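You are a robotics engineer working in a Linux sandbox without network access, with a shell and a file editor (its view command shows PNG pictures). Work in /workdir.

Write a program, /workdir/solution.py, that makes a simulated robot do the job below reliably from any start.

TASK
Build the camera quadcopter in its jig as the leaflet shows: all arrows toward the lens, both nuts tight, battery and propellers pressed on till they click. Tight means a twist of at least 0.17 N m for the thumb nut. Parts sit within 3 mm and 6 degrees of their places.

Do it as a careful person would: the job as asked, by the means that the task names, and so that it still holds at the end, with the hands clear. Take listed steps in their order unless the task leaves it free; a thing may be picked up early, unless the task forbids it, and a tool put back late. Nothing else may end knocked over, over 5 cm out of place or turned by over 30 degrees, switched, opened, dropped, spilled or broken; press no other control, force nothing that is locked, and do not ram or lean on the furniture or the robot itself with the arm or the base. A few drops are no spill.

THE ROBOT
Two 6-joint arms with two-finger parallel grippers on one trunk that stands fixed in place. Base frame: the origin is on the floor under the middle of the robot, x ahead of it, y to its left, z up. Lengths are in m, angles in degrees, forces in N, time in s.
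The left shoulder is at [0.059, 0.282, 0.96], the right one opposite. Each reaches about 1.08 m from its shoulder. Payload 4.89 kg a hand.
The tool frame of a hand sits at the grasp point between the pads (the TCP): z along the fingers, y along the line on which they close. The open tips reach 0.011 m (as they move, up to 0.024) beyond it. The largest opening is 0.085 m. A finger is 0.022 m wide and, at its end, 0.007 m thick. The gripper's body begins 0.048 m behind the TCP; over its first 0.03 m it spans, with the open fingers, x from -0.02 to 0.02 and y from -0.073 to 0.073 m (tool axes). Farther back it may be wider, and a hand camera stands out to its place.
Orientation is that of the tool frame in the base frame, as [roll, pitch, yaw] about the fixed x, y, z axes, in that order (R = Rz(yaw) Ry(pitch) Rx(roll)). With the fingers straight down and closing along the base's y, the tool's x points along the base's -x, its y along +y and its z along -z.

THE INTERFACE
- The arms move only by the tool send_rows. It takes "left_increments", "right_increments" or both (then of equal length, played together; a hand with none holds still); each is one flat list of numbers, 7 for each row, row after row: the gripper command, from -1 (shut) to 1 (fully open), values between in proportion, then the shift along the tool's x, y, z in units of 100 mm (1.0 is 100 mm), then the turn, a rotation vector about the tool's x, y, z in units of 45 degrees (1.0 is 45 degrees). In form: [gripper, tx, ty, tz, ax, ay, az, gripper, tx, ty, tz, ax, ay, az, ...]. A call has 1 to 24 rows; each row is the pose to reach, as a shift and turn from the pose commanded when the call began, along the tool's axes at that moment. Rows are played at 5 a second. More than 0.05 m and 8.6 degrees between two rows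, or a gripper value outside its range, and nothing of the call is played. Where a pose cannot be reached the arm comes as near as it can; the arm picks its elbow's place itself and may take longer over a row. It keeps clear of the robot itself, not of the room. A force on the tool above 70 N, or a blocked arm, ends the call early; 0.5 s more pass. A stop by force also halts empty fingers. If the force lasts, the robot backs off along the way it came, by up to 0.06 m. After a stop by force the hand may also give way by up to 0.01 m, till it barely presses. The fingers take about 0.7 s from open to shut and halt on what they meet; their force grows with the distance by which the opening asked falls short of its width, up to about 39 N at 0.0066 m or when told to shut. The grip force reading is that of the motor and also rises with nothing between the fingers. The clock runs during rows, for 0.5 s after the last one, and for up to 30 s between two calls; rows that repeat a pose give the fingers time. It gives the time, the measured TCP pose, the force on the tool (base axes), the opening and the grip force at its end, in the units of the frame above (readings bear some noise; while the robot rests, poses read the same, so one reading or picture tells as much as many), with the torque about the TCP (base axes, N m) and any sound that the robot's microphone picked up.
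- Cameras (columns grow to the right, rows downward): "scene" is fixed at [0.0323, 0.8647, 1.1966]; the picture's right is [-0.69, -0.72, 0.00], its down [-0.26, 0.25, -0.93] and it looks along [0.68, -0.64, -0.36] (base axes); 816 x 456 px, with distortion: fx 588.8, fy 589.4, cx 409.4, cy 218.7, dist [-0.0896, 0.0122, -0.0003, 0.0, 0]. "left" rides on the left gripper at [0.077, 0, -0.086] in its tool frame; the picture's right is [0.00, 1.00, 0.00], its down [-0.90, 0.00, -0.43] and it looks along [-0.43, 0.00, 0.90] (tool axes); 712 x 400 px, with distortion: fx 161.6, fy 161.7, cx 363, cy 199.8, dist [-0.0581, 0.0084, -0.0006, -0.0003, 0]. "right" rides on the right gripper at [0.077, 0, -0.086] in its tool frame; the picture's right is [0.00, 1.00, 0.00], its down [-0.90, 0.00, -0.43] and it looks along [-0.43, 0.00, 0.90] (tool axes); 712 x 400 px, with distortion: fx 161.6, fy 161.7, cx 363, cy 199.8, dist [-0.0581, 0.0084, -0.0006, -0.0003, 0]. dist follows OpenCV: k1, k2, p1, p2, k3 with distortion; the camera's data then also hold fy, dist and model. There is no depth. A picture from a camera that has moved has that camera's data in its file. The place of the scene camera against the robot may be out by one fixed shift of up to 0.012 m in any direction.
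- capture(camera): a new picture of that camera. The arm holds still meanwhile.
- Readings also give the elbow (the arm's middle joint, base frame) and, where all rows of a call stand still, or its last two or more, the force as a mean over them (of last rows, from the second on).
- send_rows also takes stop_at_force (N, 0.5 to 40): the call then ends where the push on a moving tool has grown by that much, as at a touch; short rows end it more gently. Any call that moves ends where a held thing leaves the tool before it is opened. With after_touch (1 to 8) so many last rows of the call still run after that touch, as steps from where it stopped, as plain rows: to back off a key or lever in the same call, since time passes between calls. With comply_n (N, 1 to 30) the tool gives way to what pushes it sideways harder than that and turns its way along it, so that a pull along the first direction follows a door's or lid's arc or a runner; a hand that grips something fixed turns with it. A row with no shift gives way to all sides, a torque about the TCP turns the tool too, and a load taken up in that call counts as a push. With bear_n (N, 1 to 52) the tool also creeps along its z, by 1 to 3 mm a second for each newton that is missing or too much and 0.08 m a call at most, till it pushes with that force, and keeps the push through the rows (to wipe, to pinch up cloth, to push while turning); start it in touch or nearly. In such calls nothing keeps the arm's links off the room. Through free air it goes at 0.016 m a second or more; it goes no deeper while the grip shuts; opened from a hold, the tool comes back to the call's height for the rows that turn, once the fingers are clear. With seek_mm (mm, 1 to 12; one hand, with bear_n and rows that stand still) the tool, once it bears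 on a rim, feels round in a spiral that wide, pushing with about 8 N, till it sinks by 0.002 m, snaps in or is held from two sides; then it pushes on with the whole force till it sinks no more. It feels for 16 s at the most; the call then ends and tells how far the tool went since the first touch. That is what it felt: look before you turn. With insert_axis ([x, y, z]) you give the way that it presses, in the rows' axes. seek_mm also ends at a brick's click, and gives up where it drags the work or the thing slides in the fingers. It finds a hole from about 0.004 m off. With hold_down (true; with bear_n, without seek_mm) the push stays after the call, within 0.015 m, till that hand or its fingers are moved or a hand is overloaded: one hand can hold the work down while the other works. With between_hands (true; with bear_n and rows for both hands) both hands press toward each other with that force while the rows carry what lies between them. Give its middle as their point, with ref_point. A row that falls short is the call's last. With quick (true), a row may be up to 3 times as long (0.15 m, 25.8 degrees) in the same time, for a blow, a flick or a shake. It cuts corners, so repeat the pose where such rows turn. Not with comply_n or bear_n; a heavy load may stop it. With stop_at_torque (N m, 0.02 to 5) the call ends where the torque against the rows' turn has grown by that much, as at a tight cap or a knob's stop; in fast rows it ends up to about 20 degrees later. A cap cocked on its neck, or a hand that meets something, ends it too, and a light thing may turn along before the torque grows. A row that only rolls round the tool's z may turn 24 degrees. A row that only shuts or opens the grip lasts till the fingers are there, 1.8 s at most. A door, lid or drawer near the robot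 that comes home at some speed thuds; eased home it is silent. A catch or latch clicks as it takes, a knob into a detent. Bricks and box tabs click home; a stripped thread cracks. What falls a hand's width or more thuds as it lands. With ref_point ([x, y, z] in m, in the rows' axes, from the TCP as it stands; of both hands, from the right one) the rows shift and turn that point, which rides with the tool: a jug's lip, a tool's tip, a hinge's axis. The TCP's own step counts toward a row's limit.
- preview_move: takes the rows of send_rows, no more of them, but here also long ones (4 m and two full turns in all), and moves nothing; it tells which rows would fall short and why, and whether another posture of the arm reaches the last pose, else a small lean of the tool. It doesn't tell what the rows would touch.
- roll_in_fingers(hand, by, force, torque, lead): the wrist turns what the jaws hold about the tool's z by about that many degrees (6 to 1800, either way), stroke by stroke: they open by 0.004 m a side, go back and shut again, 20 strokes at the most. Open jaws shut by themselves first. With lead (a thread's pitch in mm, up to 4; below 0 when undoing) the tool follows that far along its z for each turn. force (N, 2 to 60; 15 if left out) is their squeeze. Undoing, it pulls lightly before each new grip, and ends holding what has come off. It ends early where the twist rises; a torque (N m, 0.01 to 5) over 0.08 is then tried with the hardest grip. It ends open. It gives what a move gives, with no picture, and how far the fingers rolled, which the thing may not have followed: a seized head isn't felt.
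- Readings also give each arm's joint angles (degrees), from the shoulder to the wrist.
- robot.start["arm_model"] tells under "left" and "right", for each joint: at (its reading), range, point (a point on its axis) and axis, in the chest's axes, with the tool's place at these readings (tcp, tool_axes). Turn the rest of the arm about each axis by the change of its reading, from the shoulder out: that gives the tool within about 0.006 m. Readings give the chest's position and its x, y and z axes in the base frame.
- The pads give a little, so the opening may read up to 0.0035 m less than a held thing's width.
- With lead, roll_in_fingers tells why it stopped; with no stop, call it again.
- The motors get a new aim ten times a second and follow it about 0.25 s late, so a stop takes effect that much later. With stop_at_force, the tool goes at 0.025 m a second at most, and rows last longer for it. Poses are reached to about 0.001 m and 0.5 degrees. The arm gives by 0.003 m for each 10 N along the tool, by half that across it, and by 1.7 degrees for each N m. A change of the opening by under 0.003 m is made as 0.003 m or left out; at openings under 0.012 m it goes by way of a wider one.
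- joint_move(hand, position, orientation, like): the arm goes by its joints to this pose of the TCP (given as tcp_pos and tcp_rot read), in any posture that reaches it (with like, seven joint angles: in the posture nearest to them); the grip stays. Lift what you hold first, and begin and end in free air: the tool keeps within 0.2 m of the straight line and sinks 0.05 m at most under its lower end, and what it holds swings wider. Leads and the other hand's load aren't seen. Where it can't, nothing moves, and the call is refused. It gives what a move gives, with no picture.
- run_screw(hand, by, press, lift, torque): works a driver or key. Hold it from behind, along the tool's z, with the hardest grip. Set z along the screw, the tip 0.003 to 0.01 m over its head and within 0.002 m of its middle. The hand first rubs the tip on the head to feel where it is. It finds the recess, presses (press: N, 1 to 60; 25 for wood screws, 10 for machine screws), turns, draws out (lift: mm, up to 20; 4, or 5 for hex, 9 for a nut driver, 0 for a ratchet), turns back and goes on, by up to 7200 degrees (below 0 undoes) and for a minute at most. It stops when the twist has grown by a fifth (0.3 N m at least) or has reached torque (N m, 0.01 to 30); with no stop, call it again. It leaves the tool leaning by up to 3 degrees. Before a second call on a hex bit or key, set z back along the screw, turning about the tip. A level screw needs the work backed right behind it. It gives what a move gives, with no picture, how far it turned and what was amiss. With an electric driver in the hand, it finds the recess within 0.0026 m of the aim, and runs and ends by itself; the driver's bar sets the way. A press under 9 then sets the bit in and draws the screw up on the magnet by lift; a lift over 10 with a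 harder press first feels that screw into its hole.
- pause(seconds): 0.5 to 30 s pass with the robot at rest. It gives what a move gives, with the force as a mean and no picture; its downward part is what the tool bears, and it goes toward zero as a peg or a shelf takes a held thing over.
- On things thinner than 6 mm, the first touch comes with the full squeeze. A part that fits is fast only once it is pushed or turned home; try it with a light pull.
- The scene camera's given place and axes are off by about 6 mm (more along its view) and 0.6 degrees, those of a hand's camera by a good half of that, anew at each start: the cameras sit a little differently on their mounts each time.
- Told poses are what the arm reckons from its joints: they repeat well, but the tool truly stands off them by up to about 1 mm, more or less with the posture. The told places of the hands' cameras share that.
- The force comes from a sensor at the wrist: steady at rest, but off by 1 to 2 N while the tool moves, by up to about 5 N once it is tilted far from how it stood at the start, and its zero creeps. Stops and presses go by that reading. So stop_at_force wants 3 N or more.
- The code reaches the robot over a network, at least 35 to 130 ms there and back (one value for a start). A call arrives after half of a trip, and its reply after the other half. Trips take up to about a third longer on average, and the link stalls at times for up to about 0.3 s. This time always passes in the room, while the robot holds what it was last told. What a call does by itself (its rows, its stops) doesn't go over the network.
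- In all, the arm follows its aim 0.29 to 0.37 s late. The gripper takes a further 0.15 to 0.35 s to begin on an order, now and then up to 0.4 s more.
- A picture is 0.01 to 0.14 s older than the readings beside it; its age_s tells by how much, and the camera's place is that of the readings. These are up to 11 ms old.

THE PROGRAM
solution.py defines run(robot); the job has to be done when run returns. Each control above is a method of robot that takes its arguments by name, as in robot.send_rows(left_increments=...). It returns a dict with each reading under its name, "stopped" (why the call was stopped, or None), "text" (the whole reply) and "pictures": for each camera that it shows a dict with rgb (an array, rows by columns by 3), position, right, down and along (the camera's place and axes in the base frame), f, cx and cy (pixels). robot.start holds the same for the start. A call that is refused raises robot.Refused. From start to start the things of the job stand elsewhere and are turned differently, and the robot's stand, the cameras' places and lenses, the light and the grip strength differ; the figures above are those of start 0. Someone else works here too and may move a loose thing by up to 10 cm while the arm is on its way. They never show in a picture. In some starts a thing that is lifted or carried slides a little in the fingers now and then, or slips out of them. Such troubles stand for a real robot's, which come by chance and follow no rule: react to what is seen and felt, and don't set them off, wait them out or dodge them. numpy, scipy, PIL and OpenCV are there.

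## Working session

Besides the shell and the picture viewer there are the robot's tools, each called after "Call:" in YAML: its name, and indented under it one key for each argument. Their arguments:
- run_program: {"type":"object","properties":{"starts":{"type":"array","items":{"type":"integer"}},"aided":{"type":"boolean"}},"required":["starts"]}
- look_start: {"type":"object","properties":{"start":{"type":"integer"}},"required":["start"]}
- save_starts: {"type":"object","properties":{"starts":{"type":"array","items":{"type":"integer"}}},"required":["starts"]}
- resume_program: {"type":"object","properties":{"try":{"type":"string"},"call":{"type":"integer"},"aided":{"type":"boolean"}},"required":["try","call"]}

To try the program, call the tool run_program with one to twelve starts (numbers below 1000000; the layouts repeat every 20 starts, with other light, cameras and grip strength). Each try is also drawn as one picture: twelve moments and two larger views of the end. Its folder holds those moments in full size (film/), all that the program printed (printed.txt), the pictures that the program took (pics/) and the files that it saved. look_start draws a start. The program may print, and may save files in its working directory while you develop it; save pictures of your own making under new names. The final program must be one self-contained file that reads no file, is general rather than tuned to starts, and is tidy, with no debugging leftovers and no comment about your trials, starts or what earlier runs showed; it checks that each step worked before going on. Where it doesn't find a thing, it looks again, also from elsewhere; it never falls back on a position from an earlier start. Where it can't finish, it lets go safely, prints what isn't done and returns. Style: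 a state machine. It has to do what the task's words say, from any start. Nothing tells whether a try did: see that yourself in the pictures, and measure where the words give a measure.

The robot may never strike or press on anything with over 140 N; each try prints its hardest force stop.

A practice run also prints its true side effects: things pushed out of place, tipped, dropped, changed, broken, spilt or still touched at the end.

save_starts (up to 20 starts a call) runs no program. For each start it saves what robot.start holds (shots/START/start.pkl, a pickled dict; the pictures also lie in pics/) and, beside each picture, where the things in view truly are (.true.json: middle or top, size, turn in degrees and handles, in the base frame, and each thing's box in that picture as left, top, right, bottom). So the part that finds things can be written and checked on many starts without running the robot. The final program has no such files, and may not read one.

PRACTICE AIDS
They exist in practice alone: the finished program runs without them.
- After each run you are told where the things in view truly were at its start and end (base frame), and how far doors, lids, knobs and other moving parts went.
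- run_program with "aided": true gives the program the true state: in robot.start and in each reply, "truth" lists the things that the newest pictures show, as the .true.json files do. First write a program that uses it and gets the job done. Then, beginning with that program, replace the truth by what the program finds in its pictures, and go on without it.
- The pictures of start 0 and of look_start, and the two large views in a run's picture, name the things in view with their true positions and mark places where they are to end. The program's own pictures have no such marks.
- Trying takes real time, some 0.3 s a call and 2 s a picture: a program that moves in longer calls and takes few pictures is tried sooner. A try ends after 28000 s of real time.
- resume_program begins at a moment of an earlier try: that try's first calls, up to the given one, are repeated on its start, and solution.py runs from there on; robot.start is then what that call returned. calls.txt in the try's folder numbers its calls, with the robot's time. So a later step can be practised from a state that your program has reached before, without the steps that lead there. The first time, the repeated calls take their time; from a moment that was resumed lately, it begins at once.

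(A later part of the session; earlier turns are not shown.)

```bash
cd /workdir; cat dev/src/d_edges.py dev/src/e_search.py dev/src/f_jig.py
```

```text
from c_hand_shape import *  # DEV


# ---------------------------------------------------------------- pictures, and edges in them

# Neighbouring edge points err together: all those of a fit count as this many measurements.
INDEPENDENT = 20

# For each colour, the mix of red, green and blue that falls on leaving a patch of it.
FADES = {"dark": (-1, -1, -1), "hole": (-1, -1, -1), "white": (1, 1, 1), "green": (-1.5, 2, -0.7),
         "orange": (1.5, -0.9, -1), "red": (1.2, -1.5, -0.4), "purple": (0.3, -1.5, 1.2), "blue": (-1.6, 0, 1.2),
         "yellow": (0.9, 0.5, -1.9), "pink": (1.2, -1.6, 0.6), "grey": (-1, 0, 1.2)}

# Each colour against the table top's, in logarithms: lightness and its spread; red less green, yellow less blue,
# and their spread along and across the line from the table's colour.
TINTS = {"table": (-0.1, 0.25, 0, 0, 0.045, 0.045), "grey": (-0.05, 0.25, -0.11, -0.22, 0.05, 0.04),
         "dark": (-1.2, 0.35, -0.07, -0.15, 0.11, 0.09), "white": (0.4, 0.15, -0.09, -0.15, 0.05, 0.05),
         "pink": (-0.1, 0.3, 0.2, -0.1, 0.05, 0.05), "blue": (-0.7, 0.4, -0.45, -0.8, 0.2, 0.1),
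         "purple": (-0.8, 0.4, 0.25, -0.7, 0.22, 0.11), "red": (-1.0, 0.4, 1.05, 0.53, 0.33, 0.14),
         "orange": (-0.5, 0.4, 0.5, 0.8, 0.25, 0.1), "yellow": (-0.4, 0.4, 0.12, 0.75, 0.25, 0.08),
         "green": (-0.6, 0.45, -0.7, 0.09, 0.22, 0.11)}
TINT_AXES = np.array([(1 / 3, 1 / 3, 1 / 3), (1, -1, 0), (0.5, 0.5, -1)])
TINT_LOW, TINT_STEP, TINT_SHAPE = np.array([-1.6, -1.0, -1.2]), np.array([0.1, 0.025, 0.025]), (24, 100, 100)


def tint_table():
    """For each colour, its chance at each cell of the space of tints."""
    light, red, yellow = (np.indices(TINT_SHAPE).reshape(3, -1).T * TINT_STEP + TINT_LOW).T
    likelihoods = []
    for level, spread, a, b, along, across in TINTS.values():
        cos, sin = unit([a + 1e-9, b])
        distance = (((light - level) / spread) ** 2 + (((red - a) * cos + (yellow - b) * sin) / along) ** 2
                    + (((yellow - b) * cos - (red - a) * sin) / across) ** 2)
        likelihoods.append((1 + distance / 8) ** -6)
    chances = dict(zip(TINTS, (likelihoods / (np.sum(likelihoods, axis=0) + 0.003)).astype(np.float32)))
    grey, dark, white = chances["grey"], chances["dark"], chances["white"]
    return dict(chances, grey=grey + 0.8 * white, dark=dark + 0.25 * grey, white=white + 0.3 * grey,
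                pink=chances["pink"] + 0.7 * (dark + chances["blue"]),
                hole=1 / (1 + np.exp(4 * (light + 0.8))).astype(np.float32),
                metal=1 - chances["table"] - chances["pink"] - chances["green"])


CHANCES = tint_table()


class View:
    """One picture of a hand's camera, with the camera's pose and lens."""

    def __init__(self, picture, tool, mount):
        self.rgb = picture["rgb"]  # DEV
        self.smooth = cv2.GaussianBlur(np.asarray(picture["rgb"], np.float32), (0, 0), 0.6)
        self.tool = tool
        self.focal = np.array([picture["f"], picture.get("fy", picture["f"])])
        self.middle = np.array([picture["cx"], picture["cy"]])
        self.lens = np.asarray(picture.get("dist", np.zeros(5)), float)
        self.size = np.array(self.smooth.shape[1::-1])
        self.screens, self.tints = [], None
        self.remount(mount)

    def remount(self, mount):
        self.mount, self.pose = mount, self.tool @ CAMERA @ mount
        self.eye = self.pose[:3, 3]

    def aboard(self):
        """The same view, in the frame of the tool that took it."""
        view = copy.copy(self)
        view.tool, view.screens = np.eye(4), [(model, inverse(self.tool) @ pose) for model, pose in self.screens[:1]]
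        view.remount(self.mount)
        return view

    def project(self, points):
        """Pixels of points in the base frame; far outside the picture for those behind the camera."""
        local = (points - self.eye) @ self.pose[:3, :3]
        depth = np.maximum(local[..., 2], 1e-4)
        x, y = np.clip(local[..., 0] / depth, -4, 4), np.clip(local[..., 1] / depth, -4, 4)
        k1, k2, p1, p2, k3 = self.lens
        r2 = x * x + y * y
        swell = 1 + r2 * (k1 + r2 * (k2 + r2 * k3))
        return np.stack([x * swell + 2 * p1 * x * y + p2 * (r2 + 2 * x * x),
                         y * swell + 2 * p2 * x * y + p1 * (r2 + 2 * y * y)], -1) * self.focal + self.middle

    def rays(self, pixels):
        matrix = np.array([[self.focal[0], 0, self.middle[0]], [0, self.focal[1], self.middle[1]], [0, 0, 1]])
        flat = cv2.undistortPointsIter(np.asarray(pixels, float).reshape(-1, 1, 2), matrix, self.lens,
                                       None, None, (cv2.TERM_CRITERIA_COUNT, 20, 0))[:, 0]
        return unit(np.c_[flat, np.ones(len(flat))]) @ self.pose[:3, :3].T

    def balance(self, jig):
        """Tell each pixel's tint from the colour of the table round the jig."""
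        spots = np.array([(x, y, 0) for x in np.arange(-0.15, 0.22, 0.015) for y in np.arange(-0.55, 0.55, 0.015)])
        spots = apply(jig, spots[np.abs(spots).max(1) > 0.11])
        spots = spots[self.open(self.project(spots))]
        nearest = spots[np.argsort(np.linalg.norm(spots - self.eye, axis=1))[:700]]
        tints = cv2.transform(cv2.log(self.smooth + 6), TINT_AXES)
        samples = sample(tints, self.project(nearest)[None])[0] if len(nearest) > 50 else tints[20:200:9, ::9].reshape(-1, 3)
        alike = np.linalg.norm(samples[:, None, 1:] - samples[::5, 1:], axis=2) < 0.035
        tints -= np.median(samples[alike[:, (alike.sum(0) * np.exp(6 * samples[::5, 2].clip(max=0.2))).argmax()]], axis=0)
        cells = np.clip(np.rint((tints - TINT_LOW) / TINT_STEP), 0, np.array(TINT_SHAPE) - 1).astype(np.int32)
        self.tints = (cells[..., 0] * TINT_SHAPE[1] + cells[..., 1]) * TINT_SHAPE[2] + cells[..., 2]
        return self

    def tint_at(self, pixels):
        column, row = np.moveaxis(np.clip(np.rint(pixels), 0, self.size - 1).astype(int), -1, 0)
        return self.tints[row, column]

    def open(self, pixels):
        """Which pixels lie in the part of the picture that the fingers never cover."""
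        return self.inside(pixels) & (pixels[..., 1] < self.middle[1] + 0.07 * self.focal[1])

    def inside(self, pixels, margin=0):
        return ((pixels >= margin) & (pixels <= self.size - 1 - margin)).all(-1)

    def hidden(self, points, screens=()):
        """Which points lie behind the hand itself or behind one of the (model, pose) screens."""
        offsets = points - self.eye
        distance = np.linalg.norm(offsets, axis=1)
        rays = offsets / distance[:, None]
        covered = np.zeros(len(points), bool)
        for model, pose in [*self.screens, *screens]:
            to_centre = apply(pose, model.centre) - self.eye
            rows = np.flatnonzero(to_centre @ to_centre - (rays @ to_centre) ** 2 < model.radius ** 2)
            if len(rows):
                depth = model.cast(apply(inverse(pose), self.eye), rays[rows] @ pose[:3, :3])[0]
                covered[rows] |= depth < distance[rows] - 0.7 * MM
        return covered


def sample(image, pixels):
    """Bilinear samples of an image at an array (rows by columns by 2) of pixels."""
    return cv2.remap(image, pixels.astype(np.float32), None, cv2.INTER_LINEAR, borderMode=cv2.BORDER_REPLICATE)


class Outline:
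    """The edges that a model at a pose should show in a view, as points with a way across each."""

    def __init__(self, view, model, pose, screens=(), stride=1):
        eye = apply(inverse(pose), view.eye)
        rows, owner = model.edges(eye)
        facing = ((rows[:, 6:].reshape(-1, 2, 3) * (eye - rows[:, None, :3])).sum(2) > 0).sum(1)
        shown = (facing == 1) | ((facing == 2) & model.two_tone[owner]) | ~rows[:, 6:].any(1)
        self.index = np.flatnonzero(shown)[::stride]
        points, tangent, wall, cap = rows[self.index].reshape(-1, 4, 3).transpose(1, 0, 2)
        owner = owner[self.index]
        across = unit(np.cross(points - eye, tangent))
        across *= np.where((across * (wall + cap)).sum(1) < 0, -1, 1)[:, None]
        shares = (across * wall).sum(1), (across * cap).sum(1)
        rounding = np.array([s.bevel for s in model.solids])[owner] * (shares[0] + shares[1] - 1)
        points = points - across * np.where((shares[0] > 0) & (shares[1] > 0), rounding, 0)[:, None]

        pixels = view.project(apply(pose, points))
        along = view.project(apply(pose, points + tangent * MM * 0.1)) - pixels
        normal = unit(along[:, ::-1] * [1, -1])
        gain = ((view.project(apply(pose, points + across * MM * 0.1)) - pixels) * normal).sum(1) / (MM * 0.1)
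        normal *= np.sign(gain)[:, None]
        gain = np.maximum(np.abs(gain), 1.0)

        probes = points + across * (np.array([-2.2, -0.9, 0.9, 2.2])[:, None] / gain)[..., None]
        depth, which, face = (a.reshape(4, -1) for a in model.cast(eye, unit(probes - eye).reshape(-1, 3)))
        colour = model.colours(which, face)
        flip = (which[1] != owner) | ((which[2] == owner) & (face[2] != 0))
        depth, which, face, colour = (np.where(flip, a[::-1], a) for a in (depth, which, face, colour))
        sign = np.where(flip, -1.0, 1.0)[:, None]
        distance = np.linalg.norm(points - eye, axis=1)
        keep = ((which[1] == owner) & (colour[1] != colour[2]) & np.isin(colour[1], list(FADES))
                & ((depth[2] > distance - 4 / gain) | (which[2] == owner)) & view.inside(pixels, 4))
        keep[keep] &= ~view.hidden(apply(pose, probes[0][keep]), screens)
        keep[keep] &= ~view.hidden(apply(pose, probes[3][keep]), screens)
        lone = ((colour[0] == colour[1]) & (face[0] == face[1]) & (colour[3] == colour[2]) & (face[3] == face[2]))

        self.view, self.index = view, self.index[keep]
        self.points, self.pixels = apply(pose, points[keep]), pixels[keep]
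        self.normal = (normal * sign)[keep]
        self.slope = (across * sign * gain[:, None])[keep] @ pose[:3, :3].T
        self.colour, self.beyond = colour[1][keep], colour[2][keep]
        self.trust = (np.where(lone, 1.0, 0.3) * np.minimum(1, np.linalg.norm(along, axis=1) * 10))[keep]
        self.offset = self.weight = np.zeros(len(self.points))

    def measure(self, reach):
        """Find each edge in the picture within reach pixels: sets offset (pixels) and weight."""
        if not len(self.points):
            return self
        steps = np.arange(-np.ceil(reach) - 2, np.ceil(reach) + 2.1, 0.5)
        spots = self.pixels[:, None] + self.normal[:, None] * steps[:, None]
        sideways = self.normal[:, None, ::-1] * [0.8, -0.8]
        profile = sum(sample(self.view.smooth, spots + k * sideways) for k in (-1, 0, 1)) / 3
        drop = profile[:, :-2] - profile[:, 2:]
        wide = profile[:, :-6] - profile[:, 6:]
        drop, steps = drop[:, 2:-2], steps[3:-3]
        fade = unit([FADES[c] for c in self.colour])
        polarity = np.clip(np.einsum("nkc,nc->nk", unit(wide), fade) * 4 + 0.3, 0, 1)
        strength = np.linalg.norm(drop, axis=2)
        peaks = np.zeros(strength.shape, bool)
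        peaks[:, 1:-1] = (strength[:, 1:-1] >= strength[:, :-2]) & (strength[:, 1:-1] >= strength[:, 2:])
        likeness = self.likeness(spots[:, :-6], spots[:, 6:])
        merit = np.sqrt(strength) * (0.25 + likeness) * polarity * peaks * np.exp(-0.5 * (steps / reach) ** 2)
        rows, best = np.arange(len(merit)), np.clip(merit.argmax(1), 1, len(steps) - 2)
        before, at, after = (strength[rows, best + k] for k in (-1, 0, 1))
        self.offset = steps[best] + 0.25 * np.clip((after - before) / np.maximum(2 * at - before - after, 1e-6), -1, 1)
        clarity = np.clip((at - 2.5) / 9, 0, 1) * polarity[rows, best] * (merit[rows, best] > 0)
        self.weight = self.trust * clarity * np.minimum(1, 0.4 + 1.5 * likeness[rows, best])
        return self

    def likeness(self, inner, outer):
        """How much more the inner pixels have each edge's colour than the outer ones."""
        likeness = np.full(inner.shape[:-1], 0.5)
        for colour in set(self.colour) if self.view.tints is not None else ():
            rows = self.colour == colour
            inside, outside = (CHANCES[colour][self.view.tint_at(pixels[rows])] for pixels in (inner, outer))
            likeness[rows] = inside * (1 - outside)
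        return likeness

    def jacobian(self, about):
        return np.c_[self.slope, np.cross(self.points - about, self.slope)]


def robust_step(jacobian, offset, weight, scale, stiffness, pull):
    """The step that best explains the offsets, outliers aside, against a prior."""
    step = np.zeros(jacobian.shape[1])
    for widen in (3, 2, 1.4, 1, 1):
        kept = weight / (1 + ((offset - jacobian @ step) / (scale * widen)) ** 2) ** 2
        information = (jacobian.T * kept) @ jacobian + stiffness
        step = np.linalg.solve(information, jacobian.T @ (kept * offset) + stiffness @ pull)
    return step


def fit(model, pose, views, reaches, spread, screens=(), stride=1):
    """The pose at which the model's edges lie on those in the views, and the outlines last measured.

    spread holds how far the pose may stray from the one given, in metres and in degrees (each one figure, or three).
    """
    stiffness = np.diag(0.1 / np.r_[np.ones(3) * spread[0], np.radians(np.ones(3) * spread[1])] ** 2)
    prior, middle = pose, frame(origin=model.centre)
    for reach in reaches:
        outlines = [Outline(view, model, pose, screens, stride).measure(reach) for view in views]
        about = apply(pose, model.centre)
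        jacobian = np.vstack([o.jacobian(about) for o in outlines])
        offset, weight = np.concatenate([o.offset for o in outlines]), np.concatenate([o.weight for o in outlines])
        step = robust_step(jacobian, offset, weight * INDEPENDENT / max(INDEPENDENT, weight.sum()),
                           max(0.35, reach / 4), stiffness, difference(prior @ middle, pose @ middle))
        pose = nudged(pose @ middle, step) @ inverse(middle)
        for outline in outlines:
            outline.offset = outline.offset - outline.jacobian(about) @ step
    return pose, outlines


def support(outlines, within=0.7):
    """The share of the expected edges that the pictures show where they should be."""
    met = sum((np.minimum(o.weight * 2, o.trust) * np.exp(-(o.offset / within) ** 2)).sum() for o in outlines)
    return met / (sum(o.trust.sum() for o in outlines) + 5)
from c_models import *  # DEV
from d_edges import *  # DEV


# ---------------------------------------------------------------- finding things on the table

SURE, PLAUSIBLE, DOUBTFUL = 0.55, 0.42, 0.3


class Plan:
    """Maps, as from straight above, of how likely each colour is at some height over the table."""

    def __init__(self, views, centre, half, step=2.5 * MM):
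        self.views, self.step, self.level = views, step, centre[2]
        self.grid = plan_grid(centre, half, step)
        self.shape = self.grid.shape[:2]
        self.sightings = functools.lru_cache(maxsize=None)(self.sightings)
        self.layer = functools.lru_cache(maxsize=None)(self.layer)

    def sightings(self, millimetres):
        """For each view: the cells it sees at this height, their tints, and how well it sees them."""
        result = []
        for view in self.views:
            drop = view.eye[2] - self.level - millimetres * MM
            aside = (self.grid[..., 0] - view.eye[0]) ** 2 + (self.grid[..., 1] - view.eye[1]) ** 2
            cells = np.flatnonzero(aside < (1.7 * drop) ** 2)
            pixels = view.project(self.grid.reshape(-1, 3)[cells] + millimetres * MM * Z)
            seen = view.open(pixels)
            cells = cells[seen]
            result.append((cells, view.tint_at(pixels[seen]), (1 + aside.ravel()[cells] / drop ** 2) ** -4 / drop))
        return result

    def layer(self, colour, millimetres):
        total, weights = np.zeros(np.prod(self.shape)), np.full(np.prod(self.shape), 1e-3)
        for cells, tints, weight in self.sightings(millimetres):
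            total[cells] += np.sqrt(CHANCES[colour][tints]) * weight
            weights[cells] += weight
        return np.square(total / weights).reshape(self.shape).astype(np.float32)

    def tabletop(self):
        """The outline of the largest patch that has the table's colour."""
        patches = ndimage.label(ndimage.binary_opening(self.layer("table", 0) > 0.6, iterations=2))[0]
        return ConvexHull(self.grid[patches == 1 + np.bincount(patches.ravel())[1:].argmax()][:, :2]).equations

    def peaks(self, model, rest, lift, count, period=360):
        """The best (match, pose) pairs for a model that lies turned by rest, lift millimetres over the table."""
        pose, layers = stencil(model, tuple(rest.ravel()), self.step)
        size = len(layers[0][2])
        yaws = np.linspace(0, period, max(1, int(np.radians(period) * model.radius / (2 * self.step))), endpoint=False)
        best, best_yaw = np.zeros(self.shape, np.float32), np.zeros(self.shape)
        for yaw in yaws:
            spin = cv2.getRotationMatrix2D((size // 2, size // 2), -yaw, 1)
            match = sum(cv2.filter2D(self.layer(colour, 6 * round((height + lift) / 6)), -1,
                                     cv2.warpAffine(mask, spin, (size, size)), borderType=cv2.BORDER_CONSTANT)
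                        for colour, height, mask in layers)
            better = match > best
            best[better], best_yaw[better] = match[better], yaw
        tops = np.argwhere((best == ndimage.maximum_filter(best, 5)) & (best > 0.12))
        tops = sorted(map(tuple, tops), key=lambda cell: -best[cell])[:count]
        return [(best[cell], frame(turn(Z, best_yaw[cell]), self.grid[cell] + lift * MM * Z) @ pose) for cell in tops]


def plan_grid(centre, half, step):
    """A grid of level points: rows run along y, columns along x."""
    xs, ys = (np.arange(-np.ceil(h / step), np.ceil(h / step) + 1) * step for h in np.ones(2) * half)
    return np.stack([*np.meshgrid(xs, ys), np.zeros((len(ys), len(xs)))], -1) + centre


def lying(model, rotation):
    """The pose of a model turned so, centred over the origin and standing on z = 0."""
    corners = model.vertices @ rotation.T
    return frame(rotation, np.r_[-(rotation @ model.centre)[:2], -corners[:, 2].min()])


@functools.lru_cache(maxsize=None)
def stencil(model, rest, step):
    """The model's look from above: for each colour its height and a mask that favours it and shuns its rim."""
    pose = lying(model, np.reshape(rest, (3, 3)))
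    grid = plan_grid(np.zeros(3), model.radius + 8 * MM, step)
    fine = cv2.resize(grid, None, fx=3, fy=3)
    eye = 5 * Z
    depth, which, face = model.cast(apply(inverse(pose), eye), unit(fine - eye).reshape(-1, 3) @ pose[:3, :3])
    colours = model.colours(which, face).reshape(fine.shape[:2])
    layers = []
    for colour in set(colours.ravel()) - {""}:
        patch = colours == colour
        away = ndimage.distance_transform_edt(~patch) * step / 3
        rim = (away > 1.5 * MM) & (away < 6 * MM)
        mask = cv2.resize((patch / patch.sum() - 0.7 * rim / rim.sum()).astype(np.float32), grid.shape[:2], interpolation=cv2.INTER_AREA)
        layers.append((colour, (eye[2] - np.median(depth[patch.ravel()])) / MM, 9 * mask, np.sqrt(patch.sum())))
    layers = [layer for layer in layers if layer[3] > 0.2 * max(other[3] for other in layers)]
    total = sum(layer[3] for layer in layers)
    return pose, [(colour, height, mask * np.float32(share / total)) for colour, height, mask, share in layers]


def best_views(views, point, count):
    """The views that show a point best."""
    shown = [view for view in views if view.open(view.project(point)) and view.inside(view.project(point), 15)]
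    return sorted(shown, key=lambda view: np.linalg.norm((view.eye - point) * [1.3, 1.3, 1]))[:count]


def quality(outlines):
    """How well a fitted model agrees with the pictures, in its edges and in its colours."""
    alike = sum(o.trust @ o.likeness(o.pixels - 1.5 * o.normal, o.pixels + 1.5 * o.normal) for o in outlines)
    return float(np.sqrt(support(outlines, 0.9) * alike / (sum(o.trust.sum() for o in outlines) + 5)))


def inset(rim, points):
    """How far inside a convex outline, given by its sides' equations, the points lie."""
    return -(points[..., :2] @ rim[:, :2].T + rim[:, 2]).max(-1)


def neighbours(thing, others):
    return [other for other in others if other is not thing
            and np.linalg.norm(other.centre - thing.centre) < other.model.radius + thing.model.radius + 0.03]


def screens_near(thing, others):
    """Those of the others that may stand between a camera and the thing, as (model, pose) pairs."""
    return [(other.model, other.pose) for other in neighbours(thing, others)]


def overlap(thing, others):
    """The share of a thing that lies inside any of the others."""
    core = apply(thing.pose, thing.model.core)
    gaps = [model.gap(apply(inverse(pose), core)) for model, pose in screens_near(thing, others)]
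    return float(np.mean(np.min(gaps, axis=0) < 0)) if gaps else 0.0


def refine(thing, views, others, table, reaches=(9, 7, 5, 3, 2), stride=2):
    """Fit a thing to the views; one that stands level on the table is held to that."""
    model, screens = thing.model, screens_near(thing, others)
    pose, outlines = fit(model, thing.pose, views, reaches, (10 * MM, 15), screens, stride)
    level = frame(align(pose[:3, 2], Z) @ pose[:3, :3])
    level = shifted(level, apply(pose, model.centre) - apply(level, model.centre))
    level[2, 3] = table
    thing.pose, thing.quality = pose, quality(outlines)
    if np.abs(apply(pose, model.vertices) - apply(level, model.vertices)).max() < 4 * MM:
        pose, outlines = fit(model, level, views, reaches[-2:], ((0.01, 0.01, 1e-5), (0.01, 0.01, 15)), screens, stride)
        propped = any(other.gap(thing.skin).min() < 1.5 * MM for other in neighbours(thing, others))
        if quality(outlines) > (0.88 if propped else 0.7) * thing.quality:
            thing.pose, thing.quality = pose, quality(outlines)
    return thing


def seeds(kind, plan, known, rim):
    """Poses at which a kind might lie, the likeliest first: flat on the table, then higher up, then tipped."""
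    for rest, lift in itertools.product(kind.rests, (0, 7, 14)):
        poses = [pose for _, pose in plan.peaks(kind.model, rest, lift, 60, kind.period if rest[2, 2] == 1 else 360)]
        centres = np.reshape([apply(pose, kind.model.centre) for pose in poses], (-1, 3))
        free = np.min([other.gap(centres) for other in known], axis=0) > (kind not in TRAYS) * 2.5 * MM
        yield from list(itertools.compress(poses, free & (inset(rim, centres) > 3 * MM)))[:kind.count + (3 if lift else 8)]


def search(kind, wanted, plan, known, rim):
    """The best matches for a kind in the plan, wanted at the most, that take no known thing's place."""
    found = []
    for seed in seeds(kind, plan, known, rim):
        centre = apply(seed, kind.model.centre)
        if any(thing.quality > SURE and np.linalg.norm((thing.centre - centre)[:2]) < 12 * MM for thing in found):
            continue
        views = best_views(plan.views, centre, 5)
        tried = [refine(Thing(kind.model, seed @ lookalike, kind), views, known, plan.level)
                 for lookalike in kind.lookalikes if views]
        ranked = found + [thing for thing in tried if thing.quality > DOUBTFUL and overlap(thing, known) < 0.15]
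        found = []
        for thing in sorted(ranked, key=lambda thing: -thing.quality):
            if overlap(thing, found) < 0.1 and all(np.linalg.norm(other.centre - thing.centre) > 11 * MM for other in found):
                found.append(thing)
        if sum(thing.quality > SURE for thing in found) >= wanted:
            break
    return found[:wanted]
from c_models import *  # DEV
from e_search import *  # DEV


# ---------------------------------------------------------------- finding the jig, and the cameras' true mounts

def find_jig(views):
    """The pose of the jig, by the pattern of its dark base plate and light pads, and how well it matches."""
    step = 4 * MM
    patch = plan_grid(np.zeros(3), 0.13, step)
    best = (-1, None)
    templates = []
    for yaw in range(0, 360, 6):
        x, y = (patch @ turn(Z, yaw))[..., :2].transpose(2, 0, 1) / MM
        pads = np.hypot(abs(x) - 77.8, abs(y) - 77.8)
        plate = np.maximum(abs(x - 12) - 68, abs(y) - 28)
        layers = [(pads < 13, (pads > 15) & (pads < 22)), ((plate > 3) & (plate < 20), plate < -1)]
        templates.append((yaw, sum(light / light.sum() - dark / dark.sum() for light, dark in layers).astype(np.float32)))
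    middle = np.mean([view.eye for view in views], axis=0)
    for drop in np.arange(0.2, 0.45, 0.02):
        grid = plan_grid(middle + (0.15, 0, -drop), 0.36, step)
        shade = np.mean([sample(np.log(view.smooth.sum(2) + 20), view.project(grid)) for view in views], axis=0)
        shade = np.clip(shade - cv2.GaussianBlur(shade, (0, 0), 12), -0.5, 0.4)
        for yaw, template in templates:
            _, match, _, (column, row) = cv2.minMaxLoc(cv2.matchTemplate(shade, template, cv2.TM_CCORR))
            if match > best[0]:
                spot = grid[row + len(patch) // 2, column + len(patch) // 2]
                best = match, frame(turn(Z, yaw), spot - 18 * MM * Z)
    pose, outlines = fit(JIG, best[1], views, (5, 4, 3, 2), (0.02, (0.01, 0.01, 10)))
    return pose, support(outlines, 2.5)


def calibrate(views, pose, mount, height_spread):
    """The jig's pose and the camera's mount that together explain views from several sides, and how well."""
    prior = pose
    stiffness = np.diag(0.1 / np.r_[0.01, 0.01, height_spread, np.radians([0.1, 0.1, 5]), np.array([2.2, 2.2, 3.5]) * MM, np.radians([0.22] * 3)] ** 2)
    for reach in (8, 6, 4, 3, 2, 1.5):
        outlines = []
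        for view in views:
            view.remount(mount)
            outlines.append(Outline(view, JIG, pose).measure(reach))
        jacobian = np.vstack([np.c_[o.jacobian(pose[:3, 3]),
                                    -o.jacobian(o.view.eye) @ np.kron(np.eye(2), o.view.pose[:3, :3])] for o in outlines])
        weight = np.concatenate([o.weight * INDEPENDENT / max(INDEPENDENT, o.weight.sum()) for o in outlines])
        step = robust_step(jacobian, np.concatenate([o.offset for o in outlines]), weight, max(0.35, reach / 4), stiffness,
                           np.r_[difference(prior, pose), difference(np.eye(4), mount)])
        pose, mount = nudged(pose, step[:6]), mount @ nudged(np.eye(4), step[6:])
    for view in views:
        view.remount(mount)
    return pose, mount, support(outlines)


def find_leaflet(views, jig):
    """The pose of the leaflet that stands behind the jig, by the white line of its foot."""
    plan = Plan(views, apply(jig, (-0.25, 0, 0)), (0.15, 0.5), 5 * MM)
    patch = plan_grid(np.zeros(3), (0.14, 0.24), plan.step)
    best = (-1, None)
    for yaw in range(-30, 31, 2):
        rotation = turn(Z, heading(jig) + yaw)
        x, y = np.moveaxis(patch @ rotation, -1, 0)[:2]
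        foot = (abs(x + 0.01) < 0.01) & (abs(y) < 0.208)
        beside = (abs(x) < 0.02) & (abs(y) < 0.235) & ~foot
        match = cv2.filter2D(plan.layer("white", 0), -1, (foot / foot.sum() - beside / beside.sum()).astype(np.float32),
                             borderType=cv2.BORDER_CONSTANT)
        if match.max() > best[0]:
            best = match.max(), frame(rotation, plan.grid.reshape(-1, 3)[match.argmax()])
    return best[1], best[0]
```

```bash
cd /workdir; cat dev/src/g_motion.py dev/src/h_world.py
```

```text
from c_hand_shape import *  # DEV
from d_edges import *  # DEV


# ---------------------------------------------------------------- moving a hand

class Setback(Exception):
    """A step did not work out; the job goes on from a new look."""


class Hand:
    """One arm with its gripper and camera."""

    def __init__(self, robot, side):
        self.robot, self.side = robot, side
        chain, chest = robot.start["arm_model"][side], np.array(robot.start["chest position"])
        points, axes = np.array(chain["point"]) + chest, np.array(chain["axis"])
        self.base, self.outward = points[0], np.sign(points[0][1])
        in_plane = points - np.outer(points @ axes[1], axes[1])
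        self.span = np.linalg.norm(np.diff(in_plane[2:5], axis=0), axis=1).sum()
        self.offset = (points[6] - points[0]) @ axes[1]
        self.knuckle = abs((points[6] - points[5]) @ axes[5])
        self.length = abs((chain["tcp"] + chest - points[5]) @ axes[6])
        self.mount, self.bias = np.eye(4), np.zeros(3)
        self.load, self.hold, self.sight, self.held_width = None, None, None, None
        self.clicks = 0
        self.read(robot.start)
        self.opening = min(self.width, FULL_OPENING)

    def read(self, reply):
        angles = reply[self.side + "_tcp_rot"]
        self.pose = frame(Rotation.from_euler("xyz", angles, degrees=True).as_matrix(),
                          reply[self.side + "_tcp_pos"] + self.bias)
        self.width = reply[self.side + "_width"]
        self.force = np.array(reply[self.side + "_contact_force"])  # DEV
        self.reply = reply  # DEV
        return self.listen(reply)

    def listen(self, reply):
        self.clicks += any(word in str(reply.get("heard")) for word in ("snap", "click"))
        return reply

    def gripping(self):
        return abs(self.width - self.held_width) < 2.5 * MM

    def wrist(self, position, pointing):
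        """The wrist's centre, the axis that leads to it, and how much of the arm's span is left over."""
        centre = position - self.length * pointing
        x, y, _ = (centre - self.base).T
        bearing = np.arctan2(y, x) - np.arcsin(np.clip(self.offset / np.hypot(x, y), -1, 1))
        lateral = np.array([-np.sin(bearing), np.cos(bearing), 0 * bearing]).T
        link = unit(cross(pointing, lateral))
        stretch = centre - self.knuckle * link - self.base - self.offset * lateral
        return centre, link, self.span - np.linalg.norm(stretch, axis=-1)

    def posture(self, pose):
        """For a pose or a stack of them: the reach left over (below zero if there is none), and the last joint's angle."""
        centre, link, slack = self.wrist(pose[..., :3, 3], pose[..., :3, 2])
        roll = np.degrees(np.arctan2((link * pose[..., :3, 1]).sum(-1), -(link * pose[..., :3, 0]).sum(-1)))
        return np.where((centre[..., 0] > 0.3) & (abs(roll) < 168), slack, -1.0), roll

    def roll(self, pose):
        return self.posture(pose)[1]

    def reaches(self, pose, spare=5 * MM):
        return self.posture(pose)[0] > spare

    def posed(self, position, pointing, roll):
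        link = self.wrist(position, pointing)[1]
        return frame(np.array([-link, cross(link, pointing), pointing]).T @ turn(Z, roll), position)

    def glide(self, start, goal, pace):
        """Poses from start to goal, a row apart, that never wind the last joint through its stop."""
        rolls = self.roll(start), self.roll(goal)
        distance = np.linalg.norm(goal[:3, 3] - start[:3, 3])
        count = int(np.ceil(max(distance / (48 * MM), abs(rolls[1] - rolls[0]) / 8.3, 1e-6) / pace))
        while True:
            poses = [self.posed(start[:3, 3] + share * (goal[:3, 3] - start[:3, 3]),
                                unit(start[:3, 2] + share * (goal[:3, 2] - start[:3, 2])),
                                rolls[0] + share * (rolls[1] - rolls[0]))
                     for share in np.arange(1, count + 1) / count]
            turns = [np.linalg.norm(difference(b, a)[3:]) for a, b in zip([start] + poses, poses)]
            if np.degrees(max(turns)) < 8.3 * pace:
                return poses
            count += 1

    def send(self, steps, **options):
        """Send steps from the pose last commanded, with the opening last asked for. Gives the reason for a stop."""
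        grip = np.clip(2 * self.opening / FULL_OPENING - 1, -1, 1)
        rows = [np.r_[grip, step[:3, 3] / 0.1, np.degrees(rotvec(step[:3, :3])) / 45] for step in steps]
        return self.read(self.robot.send_rows(**{self.side + "_increments": np.concatenate(rows).tolist()}, **options))["stopped"]

    def play(self, poses, **options):
        """Go through the poses, a row for each. Gives the reason if the hand was stopped or held back."""
        stopped = None
        while poses and not stopped:
            steps = [inverse(self.pose) @ pose for pose in poses[:24]]
            turns = np.cumsum([np.linalg.norm(difference(b, a)[3:]) for a, b in zip([np.eye(4)] + steps, steps)])
            steps = steps[:max(1, int((np.degrees(turns) < 175).sum()))]
            stopped = self.send(steps, **options)
            lag, poses = apply(inverse(self.pose), poses[len(steps) - 1][:3, 3]), poses[len(steps):]
            if not stopped and "bear_n" not in options and np.linalg.norm(lag) > 2.5 * MM:
                self.send([frame(origin=-lag * share) for share in np.linspace(0, 1, 2 + int(np.linalg.norm(lag) / 0.04))[1:]])
                stopped = "held back"
            if self.load and not self.gripping():
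                raise Setback(f"the {self.load.kind.name} slipped out of the fingers")
        return stopped

    def move(self, *goals, pace=1.0, settle=1):
        """Go through free air by way of the goals."""
        poses, start = [], self.pose
        for goal in goals:
            poses += self.glide(start, goal, pace) if np.abs(goal - start).max() > 1e-6 else []
            start = goal
        stopped = self.play(poses + [start] * settle, quick=pace > 1)
        if stopped and "left the tool" in stopped and len(goals) == 1:
            stopped = self.play(self.glide(self.pose, start, 1) + [start] * settle)
        if stopped and np.linalg.norm(self.pose[:3, 3] - start[:3, 3]) > 4 * MM:
            raise Setback(f"the {self.side} hand did not get where it was sent ({stopped})")

    def short_of(self, goal, way):
        return (goal[:3, 3] - self.pose[:3, 3]) @ way

    def feel(self, goal, way, step, force):
        """Go to the goal along a direction, in steps of this length, till the push grows by the force. True if it did."""
        distance = self.short_of(goal, way)
        count = max(1, int(np.ceil(abs(distance) / step)))
        poses = [shifted(goal, -way * left) for left in np.linspace(distance, 0, count + 1)[1:]]
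        return bool(self.play(poses, stop_at_force=force))

    def seek(self, millimetres):
        """Bear down lightly and feel round for the guide that the held part has just missed."""
        self.play([self.pose] * 3, bear_n=8, seek_mm=millimetres, insert_axis=(-self.pose[2, :3]).tolist())

    def set_opening(self, opening):
        self.opening = opening
        self.play([self.pose] * 2)

    def back_off(self, distance):
        """Draw the fingers back along their length, as far as the arm's reach allows."""
        goals = [shifted(self.pose, -share * distance * self.pose[:3, 2]) for share in (1, 0.75, 0.5, 0.25)]
        self.move(next((goal for goal in goals if self.reaches(goal, 0)), goals[-1]))

    def look(self):
        picture = self.listen(self.robot.capture(camera=self.side))["pictures"][self.side]
        view = View(picture, self.pose, self.mount)
        view.screens = hand_bodies(self.pose, self.width)[:1]
        view.number = len(RECORD)  # DEV
        RECORD.append(dict(picture, side=self.side, tool=self.pose, width=self.width, tag=list(TAG), mount=self.mount))  # DEV
        return view
RECORD, TAG, LOG = [], [], []  # DEV
def note(*words): LOG.append(" ".join(str(np.round(w, 2)) if isinstance(w, (float, np.ndarray, np.floating)) else str(w) for w in words))  # DEV
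def show(views, model, pose, screens=()): SHOWN.extend((view.number, list(TAG), (o := Outline(view, model, pose, screens).measure(2)).pixels, o.normal, o.offset, o.weight) for view in views)  # DEV
SHOWN, CALLS = [], [0]  # DEV
def mmdeg(step): return np.r_[step[:3] / MM, np.degrees(step[3:])]  # DEV
from f_jig import *  # DEV
from g_motion import *  # DEV


# ---------------------------------------------------------------- what stands on the table, and getting about

class World:
    """The table with the jig, the parts and whatever else must not be hit."""

    BERTH = 14 * MM

    def __init__(self, hands):
        self.hands = hands
        self.jig, self.rim = None, None
        self.fixtures, self.seated, self.loose = [], [], []

    @property
    def table(self):
        return self.jig.pose[2, 3]

    def things(self, *but):
        return [thing for thing in [self.jig, *self.fixtures, *self.seated, *self.loose] if thing not in but]

    def cloud(self, things, near=None, within=np.inf):
        """Surface points of the things, optionally only those near a point as seen from above."""
        points = np.vstack([np.zeros((0, 3))] + [thing.skin for thing in things if near is None
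                                                 or np.linalg.norm((thing.centre - near)[:2]) < within + thing.model.radius])
        return points if near is None else points[np.linalg.norm((points - near)[:, :2], axis=1) < within]

    def room(self, bodies, cloud, enough):
        """How far the (model, pose) bodies stay from the cloud, counted up to enough."""
        least = enough
        for model, pose in bodies:
            corners = apply(pose, model.vertices)
            low, high = corners.min(0), corners.max(0)
            points = cloud[cloud[:, 2] > low[2] - enough]
            points = points[((points > low - enough) & (points < high + enough)).all(1)]
            least = min(least, model.nearest(apply(inverse(pose), points), enough))
        return least

    def height(self, bodies):
        """How far the bodies stay above the table."""
        return min(apply(pose, model.vertices)[:, 2].min() for model, pose in bodies) - self.table

    def clearance(self, hand, tool, cloud, enough):
        """How far a hand at this pose, and what it holds, stay from the cloud and the table."""
        bodies = hand_bodies(tool, max(hand.opening, hand.width))
        bodies += [(hand.load.model, tool @ hand.hold)] if hand.load else []
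        return min(self.room(bodies, cloud, enough), self.height(bodies))

    def headroom(self, part, pose):
        """How far a part has to rise from a pose to be clear of all that stands within its outline."""
        skin = apply(pose, part.model.skin)
        cloud = self.cloud(self.things(part), apply(pose, part.model.centre), part.model.radius + 5 * MM)
        within = cloud[cKDTree(skin[:, :2]).query(cloud[:, :2])[0] < 3 * MM]
        return max(0.0, within[:, 2].max(initial=0) - skin[:, 2].min())

    def on_jig(self, thing):
        return np.abs(apply(inverse(self.jig.pose), thing.centre)[:2]).max() < 0.1

    def rest_pose(self, hand):
        return hand.posed(hand.base + (0.36, 0.2 * hand.outward, 0.06), -Z, 0)

    def park(self, hand):
        if np.linalg.norm(hand.pose[:3, 3] - self.rest_pose(hand)[:3, 3]) > 0.02:
            self.go(hand, self.rest_pose(hand))

    def travel(self, hand, goal, settle=1):
        """Bring a hand to the goal, with the other one out of its way."""
        for other in self.hands:
            if other is not hand:
                self.park(other)
        self.go(hand, goal, settle)

    def go(self, hand, goal, settle=1):
        """Bring a hand to the goal: straight if there is room, else up, across and down."""
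        cloud, start = self.cloud(self.things(hand.load)), hand.pose
        ends = [(pose[:3, 3], self.clearance(hand, pose, cloud, self.BERTH)) for pose in (start, goal)]

        def passable(a, b, upright):
            for pose in hand.glide(a, b, 0.3):
                needs = [room - MM + 0.3 * np.linalg.norm((pose[:3, 3] - at) * [1, 1, not upright]) for at, room in ends]
                need = min(3 * MM if upright else self.BERTH, *needs)
                if not hand.reaches(pose, 0) or self.clearance(hand, pose, cloud, self.BERTH) < need:
                    return False
            return True

        def routes():
            yield [goal]
            for back, height in itertools.product((0, 0.05, 0.12, 0.2), (0.065, 0.09, 0.125, 0.17, 0.3)):
                first, last = (self.raised(hand, pose, height) for pose in (start, goal))
                aside = [self.raised(hand, shifted(pose, -back * X), height) for pose in (first, last)] if back else []
                yield [first, *aside, last, goal]

        for route in routes():
            legs = list(itertools.pairwise([start] + route))
            if all(passable(a, b, len(legs) > 1 and i in (0, len(legs) - 1)) for i, (a, b) in enumerate(legs)):
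                low = min(start[2, 3], goal[2, 3]) < self.table + 0.1
                return hand.move(*route, pace=1.0 if hand.load or low else 2.0, settle=settle)
        raise Setback(f"there is no clear way for the {hand.side} hand")

    def raised(self, hand, pose, height):
        """The pose lifted to this height over the table, and drawn in as far as the arm's reach demands."""
        pose = shifted(pose, Z * max(0, self.table + height - pose[2, 3]))
        roll, inward = hand.roll(pose), unit((hand.base - pose[:3, 3]) * [1, 1, 0])
        for step in np.arange(0, 0.15, 0.004):
            drawn = hand.posed(pose[:3, 3] + step * inward, pose[:3, 2], roll)
            if hand.reaches(drawn):
                return drawn
        return pose

    def viewpoint(self, hand, target, eye, like, size=0.0, give=0.3):
        """A pose with the camera near eye and the target in clear view, turned as much like `like` as may be."""
        cloud = self.cloud(self.things(hand.load), near=eye, within=0.4 + give)
        outward = unit((eye - hand.base) * [1, 1, 0])
        options = itertools.product(range(-180, 180, 30), (0, 8, 16, 26, 38), np.arange(0, give + 0.001, 0.02),
                                    (0, 0.015, 0.03, 0.05, 0.08))
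        for yaw, lean, back, rise in sorted(options, key=lambda option: np.abs(option) @ (1, 2.5, 1500, 400)):
            rotation, spot = turn(np.cross(outward, Z), lean) @ turn(Z, yaw) @ like, eye - back * outward + rise * Z
            x, y, z = (target - spot) @ rotation @ CAMERA[:3, :3]
            extent = np.degrees(size / np.linalg.norm(target - spot))
            if not (-50 + extent < np.degrees(np.arctan2(y, z)) < 4 - extent and abs(x) < z) or rotation[2, 2] > -0.65:
                continue
            tool = frame(rotation, spot - rotation @ CAMERA[:3, 3])
            if hand.reaches(tool, 8 * MM) and self.clearance(hand, tool, cloud, 0.013) > 0.012:
                return tool
        return None

    def observe(self, hand, target, eye, like, size=0.0, give=0.3):
        """A list with the view of the target from near eye; empty if the hand can't get there."""
        tool = self.viewpoint(hand, target, eye, like, size, give)
        if tool is None:
            return []
        self.travel(hand, tool, settle=2)
        return [hand.look().balance(self.jig.pose)]
```

```bash
cd /workdir; cat dev/src/i_plan.py
```

```text
from h_world import *  # DEV


# ---------------------------------------------------------------- how each part is held, and where it goes

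class Grip:
    """A way to hold a part: the pads reach down to a spot (mm), turned by yaw and pitched about their line."""

    def __init__(self, spot, width, yaw, pitch, cost, aside=0.0):
        rotation = turn(Z, yaw) @ DOWN @ turn(Y, pitch)
        rising = rotation[:, 0] * np.sign(rotation[2, 0])
        tip = np.array(spot) + aside * rotation[:, 0] + rising * np.r_[[6 * (abs(pitch) < 45)] * 2, 11.2]
        self.tool = frame(rotation, tip * MM - tip_reach(width * MM) * rotation[:, 2])
        self.width, self.pitch, self.cost = width * MM, abs(pitch), cost + abs(pitch) / 12


def grips(spots, width, yaws, cost=0.0, pitches=(0, 12, 24, 36), aside=0.0):
    """Grips at each of the spots, the earlier spots preferred."""
    return [Grip(spot, width, yaw, pitch, cost + 0.25 * rank, aside) for rank, spot in enumerate(spots)
            for yaw in yaws for pitch in sorted({sign * p for p in pitches for sign in (-1, 1)})]


ONE, ACROSS, SQUARE, ROUND = (0,), (0, 180), (0, 90, 180, 270), range(0, 360, 20)
BOARD_GRIPS = grips([(0, 0, 1.5), (0, 0, 3.5)], 40.2, ACROSS) + grips([(0, 0, 1.5), (0, 0, 3.5)], 40.2, (90, 270), 0.5)
HUB_GRIPS = grips([(0, 0, 1.5), (0, 0, 3.5), (0, 0, 5.5)], 14, ONE)
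GRIPS = {ARM: grips([(x, 0, low) for low in (1.5, 3.5) for x in (47, 42, 80, 30, 68)], 15.8, ACROSS)
              + grips([(MOTOR, 0, 14)], 29.4, ROUND, 4),
         CLAMP: grips([(x, 0, low) for x in (3, -3, 15, -15, 28, -28) for low in (-3, 0.6)], 56.2, ACROSS)
                + grips([(66, 0, 4)], 26.6, SQUARE, 4),
         SPEED: BOARD_GRIPS, FLIGHT: BOARD_GRIPS, GREEN: HUB_GRIPS, ORANGE: HUB_GRIPS,
         LENS: grips([(0, 0, 10), (0, 0, 13)], 19.6, ACROSS),
         SLEEVE: [grip for aside in (0, -4, 4) for grip in grips([(0, 0, 11)], 12.7, ONE, abs(aside) / 10, aside=aside)]
                 + grips([(0, 0, 8), (0, 0, 4)], 12.7, ONE, 2, (48, 60)),
         DECK: grips([(0, 0, -2.5), (0, 0, 0.5), (6, 0, 0.5), (-6, 0, 0.5), (0, 0, 3)], 36.6, ACROSS),
         NUT: grips([(0, 0, 8.5), (0, 0, 5)], 24.6, ONE, pitches=(0, 3, 12, 24, 36, 44)),
         BATTERY: grips([(0, 0, 10), (8, 0, 10), (-8, 0, 10)], 29.6, ONE) + grips([(0, 0, 10)], 56.4, (90,), 4)}


def presses(top):
    """Ways to press on a part's top: the fingertips, a little apart, leave room for a shaft."""
    return [Grip((0, 0, top), 8, 0, pitch, 0, 5 * np.sign(pitch)) for pitch in (0, 12, -12, 24, -24, 36, -36)]


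PRESSES = {BATTERY: presses(22.3), GREEN: presses(13), ORANGE: presses(13)}


class Step:
    """One part to be fitted: its seat in the jig, and how far over it (mm) it meets its guides and may come to rest."""

    def __init__(self, stage, kind, seat, entry, rest=1.6, yaw=0.0, turns=None, pitch=36, push=4, carrier=None):
        self.stage, self.kind, self.entry, self.rest, self.pitch, self.push = stage, kind, entry * MM, rest * MM, pitch, push
        self.seat, self.turns = frame(turn(Z, yaw), np.array(seat) * MM), turns or kind.spins
        self.carrier, self.part = carrier, None


def leaflet_steps():
    arms = [Step(1, ARM, (0, 0, 18), 9.5, yaw=np.degrees(np.arctan2(j, i))) for i, j in CORNERS]
    return [*arms,
            Step(2, CLAMP, (0, 0, 28.4), 43.6),
            Step(3, SPEED, (0, 0, 31.5), 21),
            Step(4, LENS, (66, 0, 31.5), 8.2),
            Step(5, FLIGHT, (0, 0, 40.8), 12),
            *[Step(6, SLEEVE, (STUD * side, 0, 31.5), 40.5) for side in (-1, 1)],
            Step(7, DECK, (0, 0, 57.8), 14.2),
            *[Step(8, NUT, (STUD * side, 0, 61), 11, rest=6.5, pitch=3) for side in (-1, 1)],
            Step(9, BATTERY, (0, 0, 61), 8, rest=4.6, push=11),
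            *[Step(10, ORANGE if i == j else GREEN, (MOTOR, 0, 29.5), 14.5, rest=3.5, turns=range(0, 360, 30), carrier=arm)
              for (i, j), arm in zip(CORNERS, arms)]]


# ---------------------------------------------------------------- choosing what to do next

class Access:
    """A hand with a grip on a part at some pose: what it costs, how wide the fingers may open, what is in the way."""

    def __init__(self, hand, grip, pose, cost):
        self.hand, self.grip, self.pose, self.cost = hand, grip, pose, cost
        self.tool = pose @ grip.tool
        self.opening, self.blockers = None, None


class Move:
    """A part's way from where it lies to a step's seat or, with no step, to a free place on the table."""

    def __init__(self, part, cost, taking, leaving, step=None):
        self.part, self.cost, self.taking, self.leaving, self.step = part, cost, taking, leaving, step
        self.hand = taking.hand


class Planner:
    """Finds hands, grips and free places by which a part can be taken and put."""

    BLOCKED, DETOUR, FRESH = 8, 4, 2

    def __init__(self, world):
        self.world, self.seen = world, None

    def reachable(self, grip_list, poses, rise=0.03, hands=None):
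        """Every hand and grip that reaches one of the (pose, cost) pairs, the cheapest first."""
        options, pairs = [], list(itertools.product(poses, grip_list))
        tools = np.array([pose @ grip.tool for (pose, _), grip in pairs])
        lean = np.degrees(np.arccos(np.clip(-tools[:, 2, 2], -1, 1)))
        for hand in hands or self.world.hands:
            slack, roll = hand.posture(tools)
            slack = np.minimum(slack, hand.posture(frame(origin=rise * Z) @ tools)[0])
            strain = lean / 30 + np.maximum(0, 1 - slack / 0.05) + np.maximum(0, abs(roll) - 120) / 60 + abs(roll) / 1000
            options += [Access(hand, pairs[i][1], pairs[i][0][0], pairs[i][0][1] + strain[i])
                        for i in np.flatnonzero((slack > 3 * MM) & (lean < 63))]
        return sorted(options, key=lambda access: access.cost)

    def check(self, access, part, margins):
        """Whether the fingers have room, if need be once loose things are cleared away; completes the access."""
        if access.blockers is None:
            world, tool, width = self.world, access.tool, access.grip.width
            access.blockers, shut = [], hand_bodies(tool, width)
            fixed = world.cloud(world.things(part, *world.loose), tool[:3, 3], 0.25)
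            loose = {thing: world.cloud([thing], tool[:3, 3], 0.15) for thing in world.loose if thing is not part}
            best = np.inf
            for rank, margin in enumerate(margins if world.height(shut) > 0.2 * MM else ()):
                bodies = shut[:1] + hand_bodies(tool, width + 2 * margin)
                rooms = {thing: world.room(bodies, cloud, 3 * MM) for thing, cloud in loose.items() if len(cloud)}
                blockers = [thing for thing, room in rooms.items() if room < 0.6 * MM]
                room = min([world.room(bodies, fixed, 3 * MM)] + [rooms[thing] for thing in rooms if thing not in blockers])
                cost = 0.4 * rank + 0.3 * (3 - room / MM) + self.BLOCKED * len(blockers)
                if room > 0.4 * MM and cost < best:
                    best, access.opening, access.blockers = cost, width + 2 * margin, blockers
                if best < 0.4 * (rank + 1):
                    break
            access.cost += best
        return access.cost < np.inf

    def in_the_way(self, part, pose, rise):
        """The loose things that a part would meet on its way straight up from a pose."""
        bodies = [(part.model, shifted(pose, lift * Z)) for lift in np.arange(rise, 0.045, 0.003)]
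        return [thing for thing in self.world.loose if thing is not part
                and self.world.room(bodies, self.world.cloud([thing]), 2 * MM) < 1.5 * MM]

    def takings(self, part, pose=None):
        poses = [((part.pose if pose is None else pose) @ frame(turn(Z, yaw)), 0) for yaw in part.kind.spins]
        accesses = self.reachable(GRIPS[part.kind], poses)
        for access in accesses:
            access.cost += self.FRESH * (self.seen != (part, access.hand))
        return sorted(accesses, key=lambda access: access.cost)

    def can_take(self, access, part):
        return self.check(access, part, (5 * MM, 3.5 * MM, 2.2 * MM))

    def can_leave(self, access, part):
        return self.check(access, part, (3 * MM, 1.8 * MM))

    def seatings(self, step):
        seat = (step.carrier.part if step.carrier else self.world.jig).pose @ step.seat
        poses = [(seat @ frame(turn(Z, yaw)), 0.02 * abs(wrap(2 * yaw)) * bool(step.carrier)) for yaw in step.turns]
        return self.reachable([grip for grip in GRIPS[step.kind] if grip.pitch <= step.pitch], poses, step.entry + 6 * MM)

    def cheapest(self, accesses, usable, part, limit=np.inf):
        """The access that costs least once its room is counted, if any is usable below the limit."""
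        best = None
        for access in accesses:
            if access.cost < limit - 0.3 and usable(access, part) and access.cost < limit:
                best, limit = access, access.cost
        return best

    def best_move(self, part, takings, leavings, step=None):
        """The cheapest way, if any, to take a part and leave it again with one hand and grip."""
        best, limit, groups = None, np.inf, {}
        for side, accesses in enumerate((takings, leavings)):
            for access in accesses:
                groups.setdefault((access.hand, access.grip), ([], []))[side].append(access)
        pairs = [(grip.cost + ends[0][0].cost + ends[1][0].cost, grip, *ends)
                 for (_, grip), ends in groups.items() if all(ends)]
        for least, grip, takings, leavings in sorted(pairs, key=lambda pair: pair[0]):
            if least > limit - 0.3:
                break
            taking = self.cheapest(takings, self.can_take, part, limit - grip.cost)
            leaving = taking and self.cheapest(leavings, self.can_leave, part, limit - grip.cost - taking.cost)
            if leaving:
                limit = grip.cost + taking.cost + leaving.cost
                best = Move(part, limit, taking, leaving, step)
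        return best

    def free_places(self, part):
        """(pose, cost) pairs at which a part could stand upright on the bare table."""
        world, step, places = self.world, 5 * MM, []
        grid = plan_grid(world.jig.pose[:3, 3], (0.45, 0.7), step)

        def cells(points):
            return tuple(np.clip(np.rint((points[..., k] - grid[0, 0, k]) / step), 0, grid.shape[1 - k] - 1).astype(int)
                         for k in (1, 0))

        bare = inset(world.rim, grid) > 0.015
        bare[cells(world.cloud(world.things(part)))] = False
        room, spots = ndimage.distance_transform_edt(bare) * step, grid[::4, ::4].reshape(-1, 3)
        detour = sum(np.linalg.norm((spots - end)[:, :2], axis=1) for end in (part.centre, world.jig.pose[:3, 3]))
        strain = np.maximum(0, np.mean([np.linalg.norm((spots - hand.base)[:, :2], axis=1) for hand in world.hands], 0) - 0.66)
        for yaw in range(0, part.kind.period or 360, 30):
            pose = lying(part.model, turn(Z, yaw))
            least = room[cells(spots[:, None] + apply(pose, part.model.skin[::7]))].min(1)
            costs = 2 * detour + 12 * strain + 60 * np.maximum(0, 0.045 - least)
            good = np.flatnonzero(least > 0.019)
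            places += [(shifted(pose, spots[i]), costs[i]) for i in good[np.argsort(costs[good])][:150:3]]
        return sorted(places, key=lambda place: place[1])

    def relay(self, part, takings, onward=None):
        """A move to a free place; with onward (accesses to a seat), one from which the part can go on to that seat."""
        best, tries = None, 0
        for pose, cost in self.free_places(part) if self.cheapest(takings, self.can_take, part) else ():
            if best and (tries > 12 or cost > best.cost):
                break
            move = self.best_move(part, takings, self.reachable(GRIPS[part.kind], [(pose, cost)]))
            if move and onward:
                sequel = self.best_move(part, self.takings(part, pose), onward)
                move.cost += sequel.cost - self.FRESH if sequel else np.inf
            tries += bool(best)
            if move and move.cost < (best.cost if best else np.inf):
                best = move
        return best

    def putting_down(self, move):
        """A move that takes the part now held to a free place instead."""
        leavings = self.reachable([move.taking.grip], self.free_places(move.part), hands=[move.hand])
        leaving = self.cheapest(leavings, self.can_leave, move.part, self.BLOCKED)
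        return leaving and Move(move.part, leaving.cost, move.taking, leaving)

    def unhindered(self, move, waiting=()):
        """The move itself or, if loose things hinder it, a move that clears one of them away."""
        if not move:
            return None
        part, blockers = move.part, move.taking.blockers + move.leaving.blockers
        for thing in blockers + self.in_the_way(part, part.pose, 4 * MM) + self.in_the_way(part, move.leaving.pose, 0):
            clearing = thing not in waiting and self.unhindered(self.relay(thing, self.takings(thing)), (*waiting, part))
            if clearing:
                return clearing
        return None if blockers else move

    def next_move(self, step):
        """The move that brings a step nearest to being done, if there is one."""
        world, seatings = self.world, self.seatings(step)
        strays = [thing for thing in world.loose if world.on_jig(thing)]
        for stray in strays:
            move = stray.kind is not step.kind and self.unhindered(self.relay(stray, self.takings(stray)))
            if move:
                return move
        takings = {part: self.takings(part) for part in world.loose if part.kind is step.kind}
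        moves = [self.best_move(part, takings[part], seatings, step) for part in takings if tilt(part.pose) < 25]
        moves = [move for move in moves if move]
        if min((move.cost for move in moves), default=np.inf) > self.FRESH + self.DETOUR + 2:
            for move in filter(None, (self.relay(part, takings[part], seatings) for part in takings)):
                move.cost += self.DETOUR
                moves.append(move)
        moves.sort(key=lambda move: (move.part not in strays, move.cost))
        return next(filter(None, map(self.unhindered, moves)), None)
```

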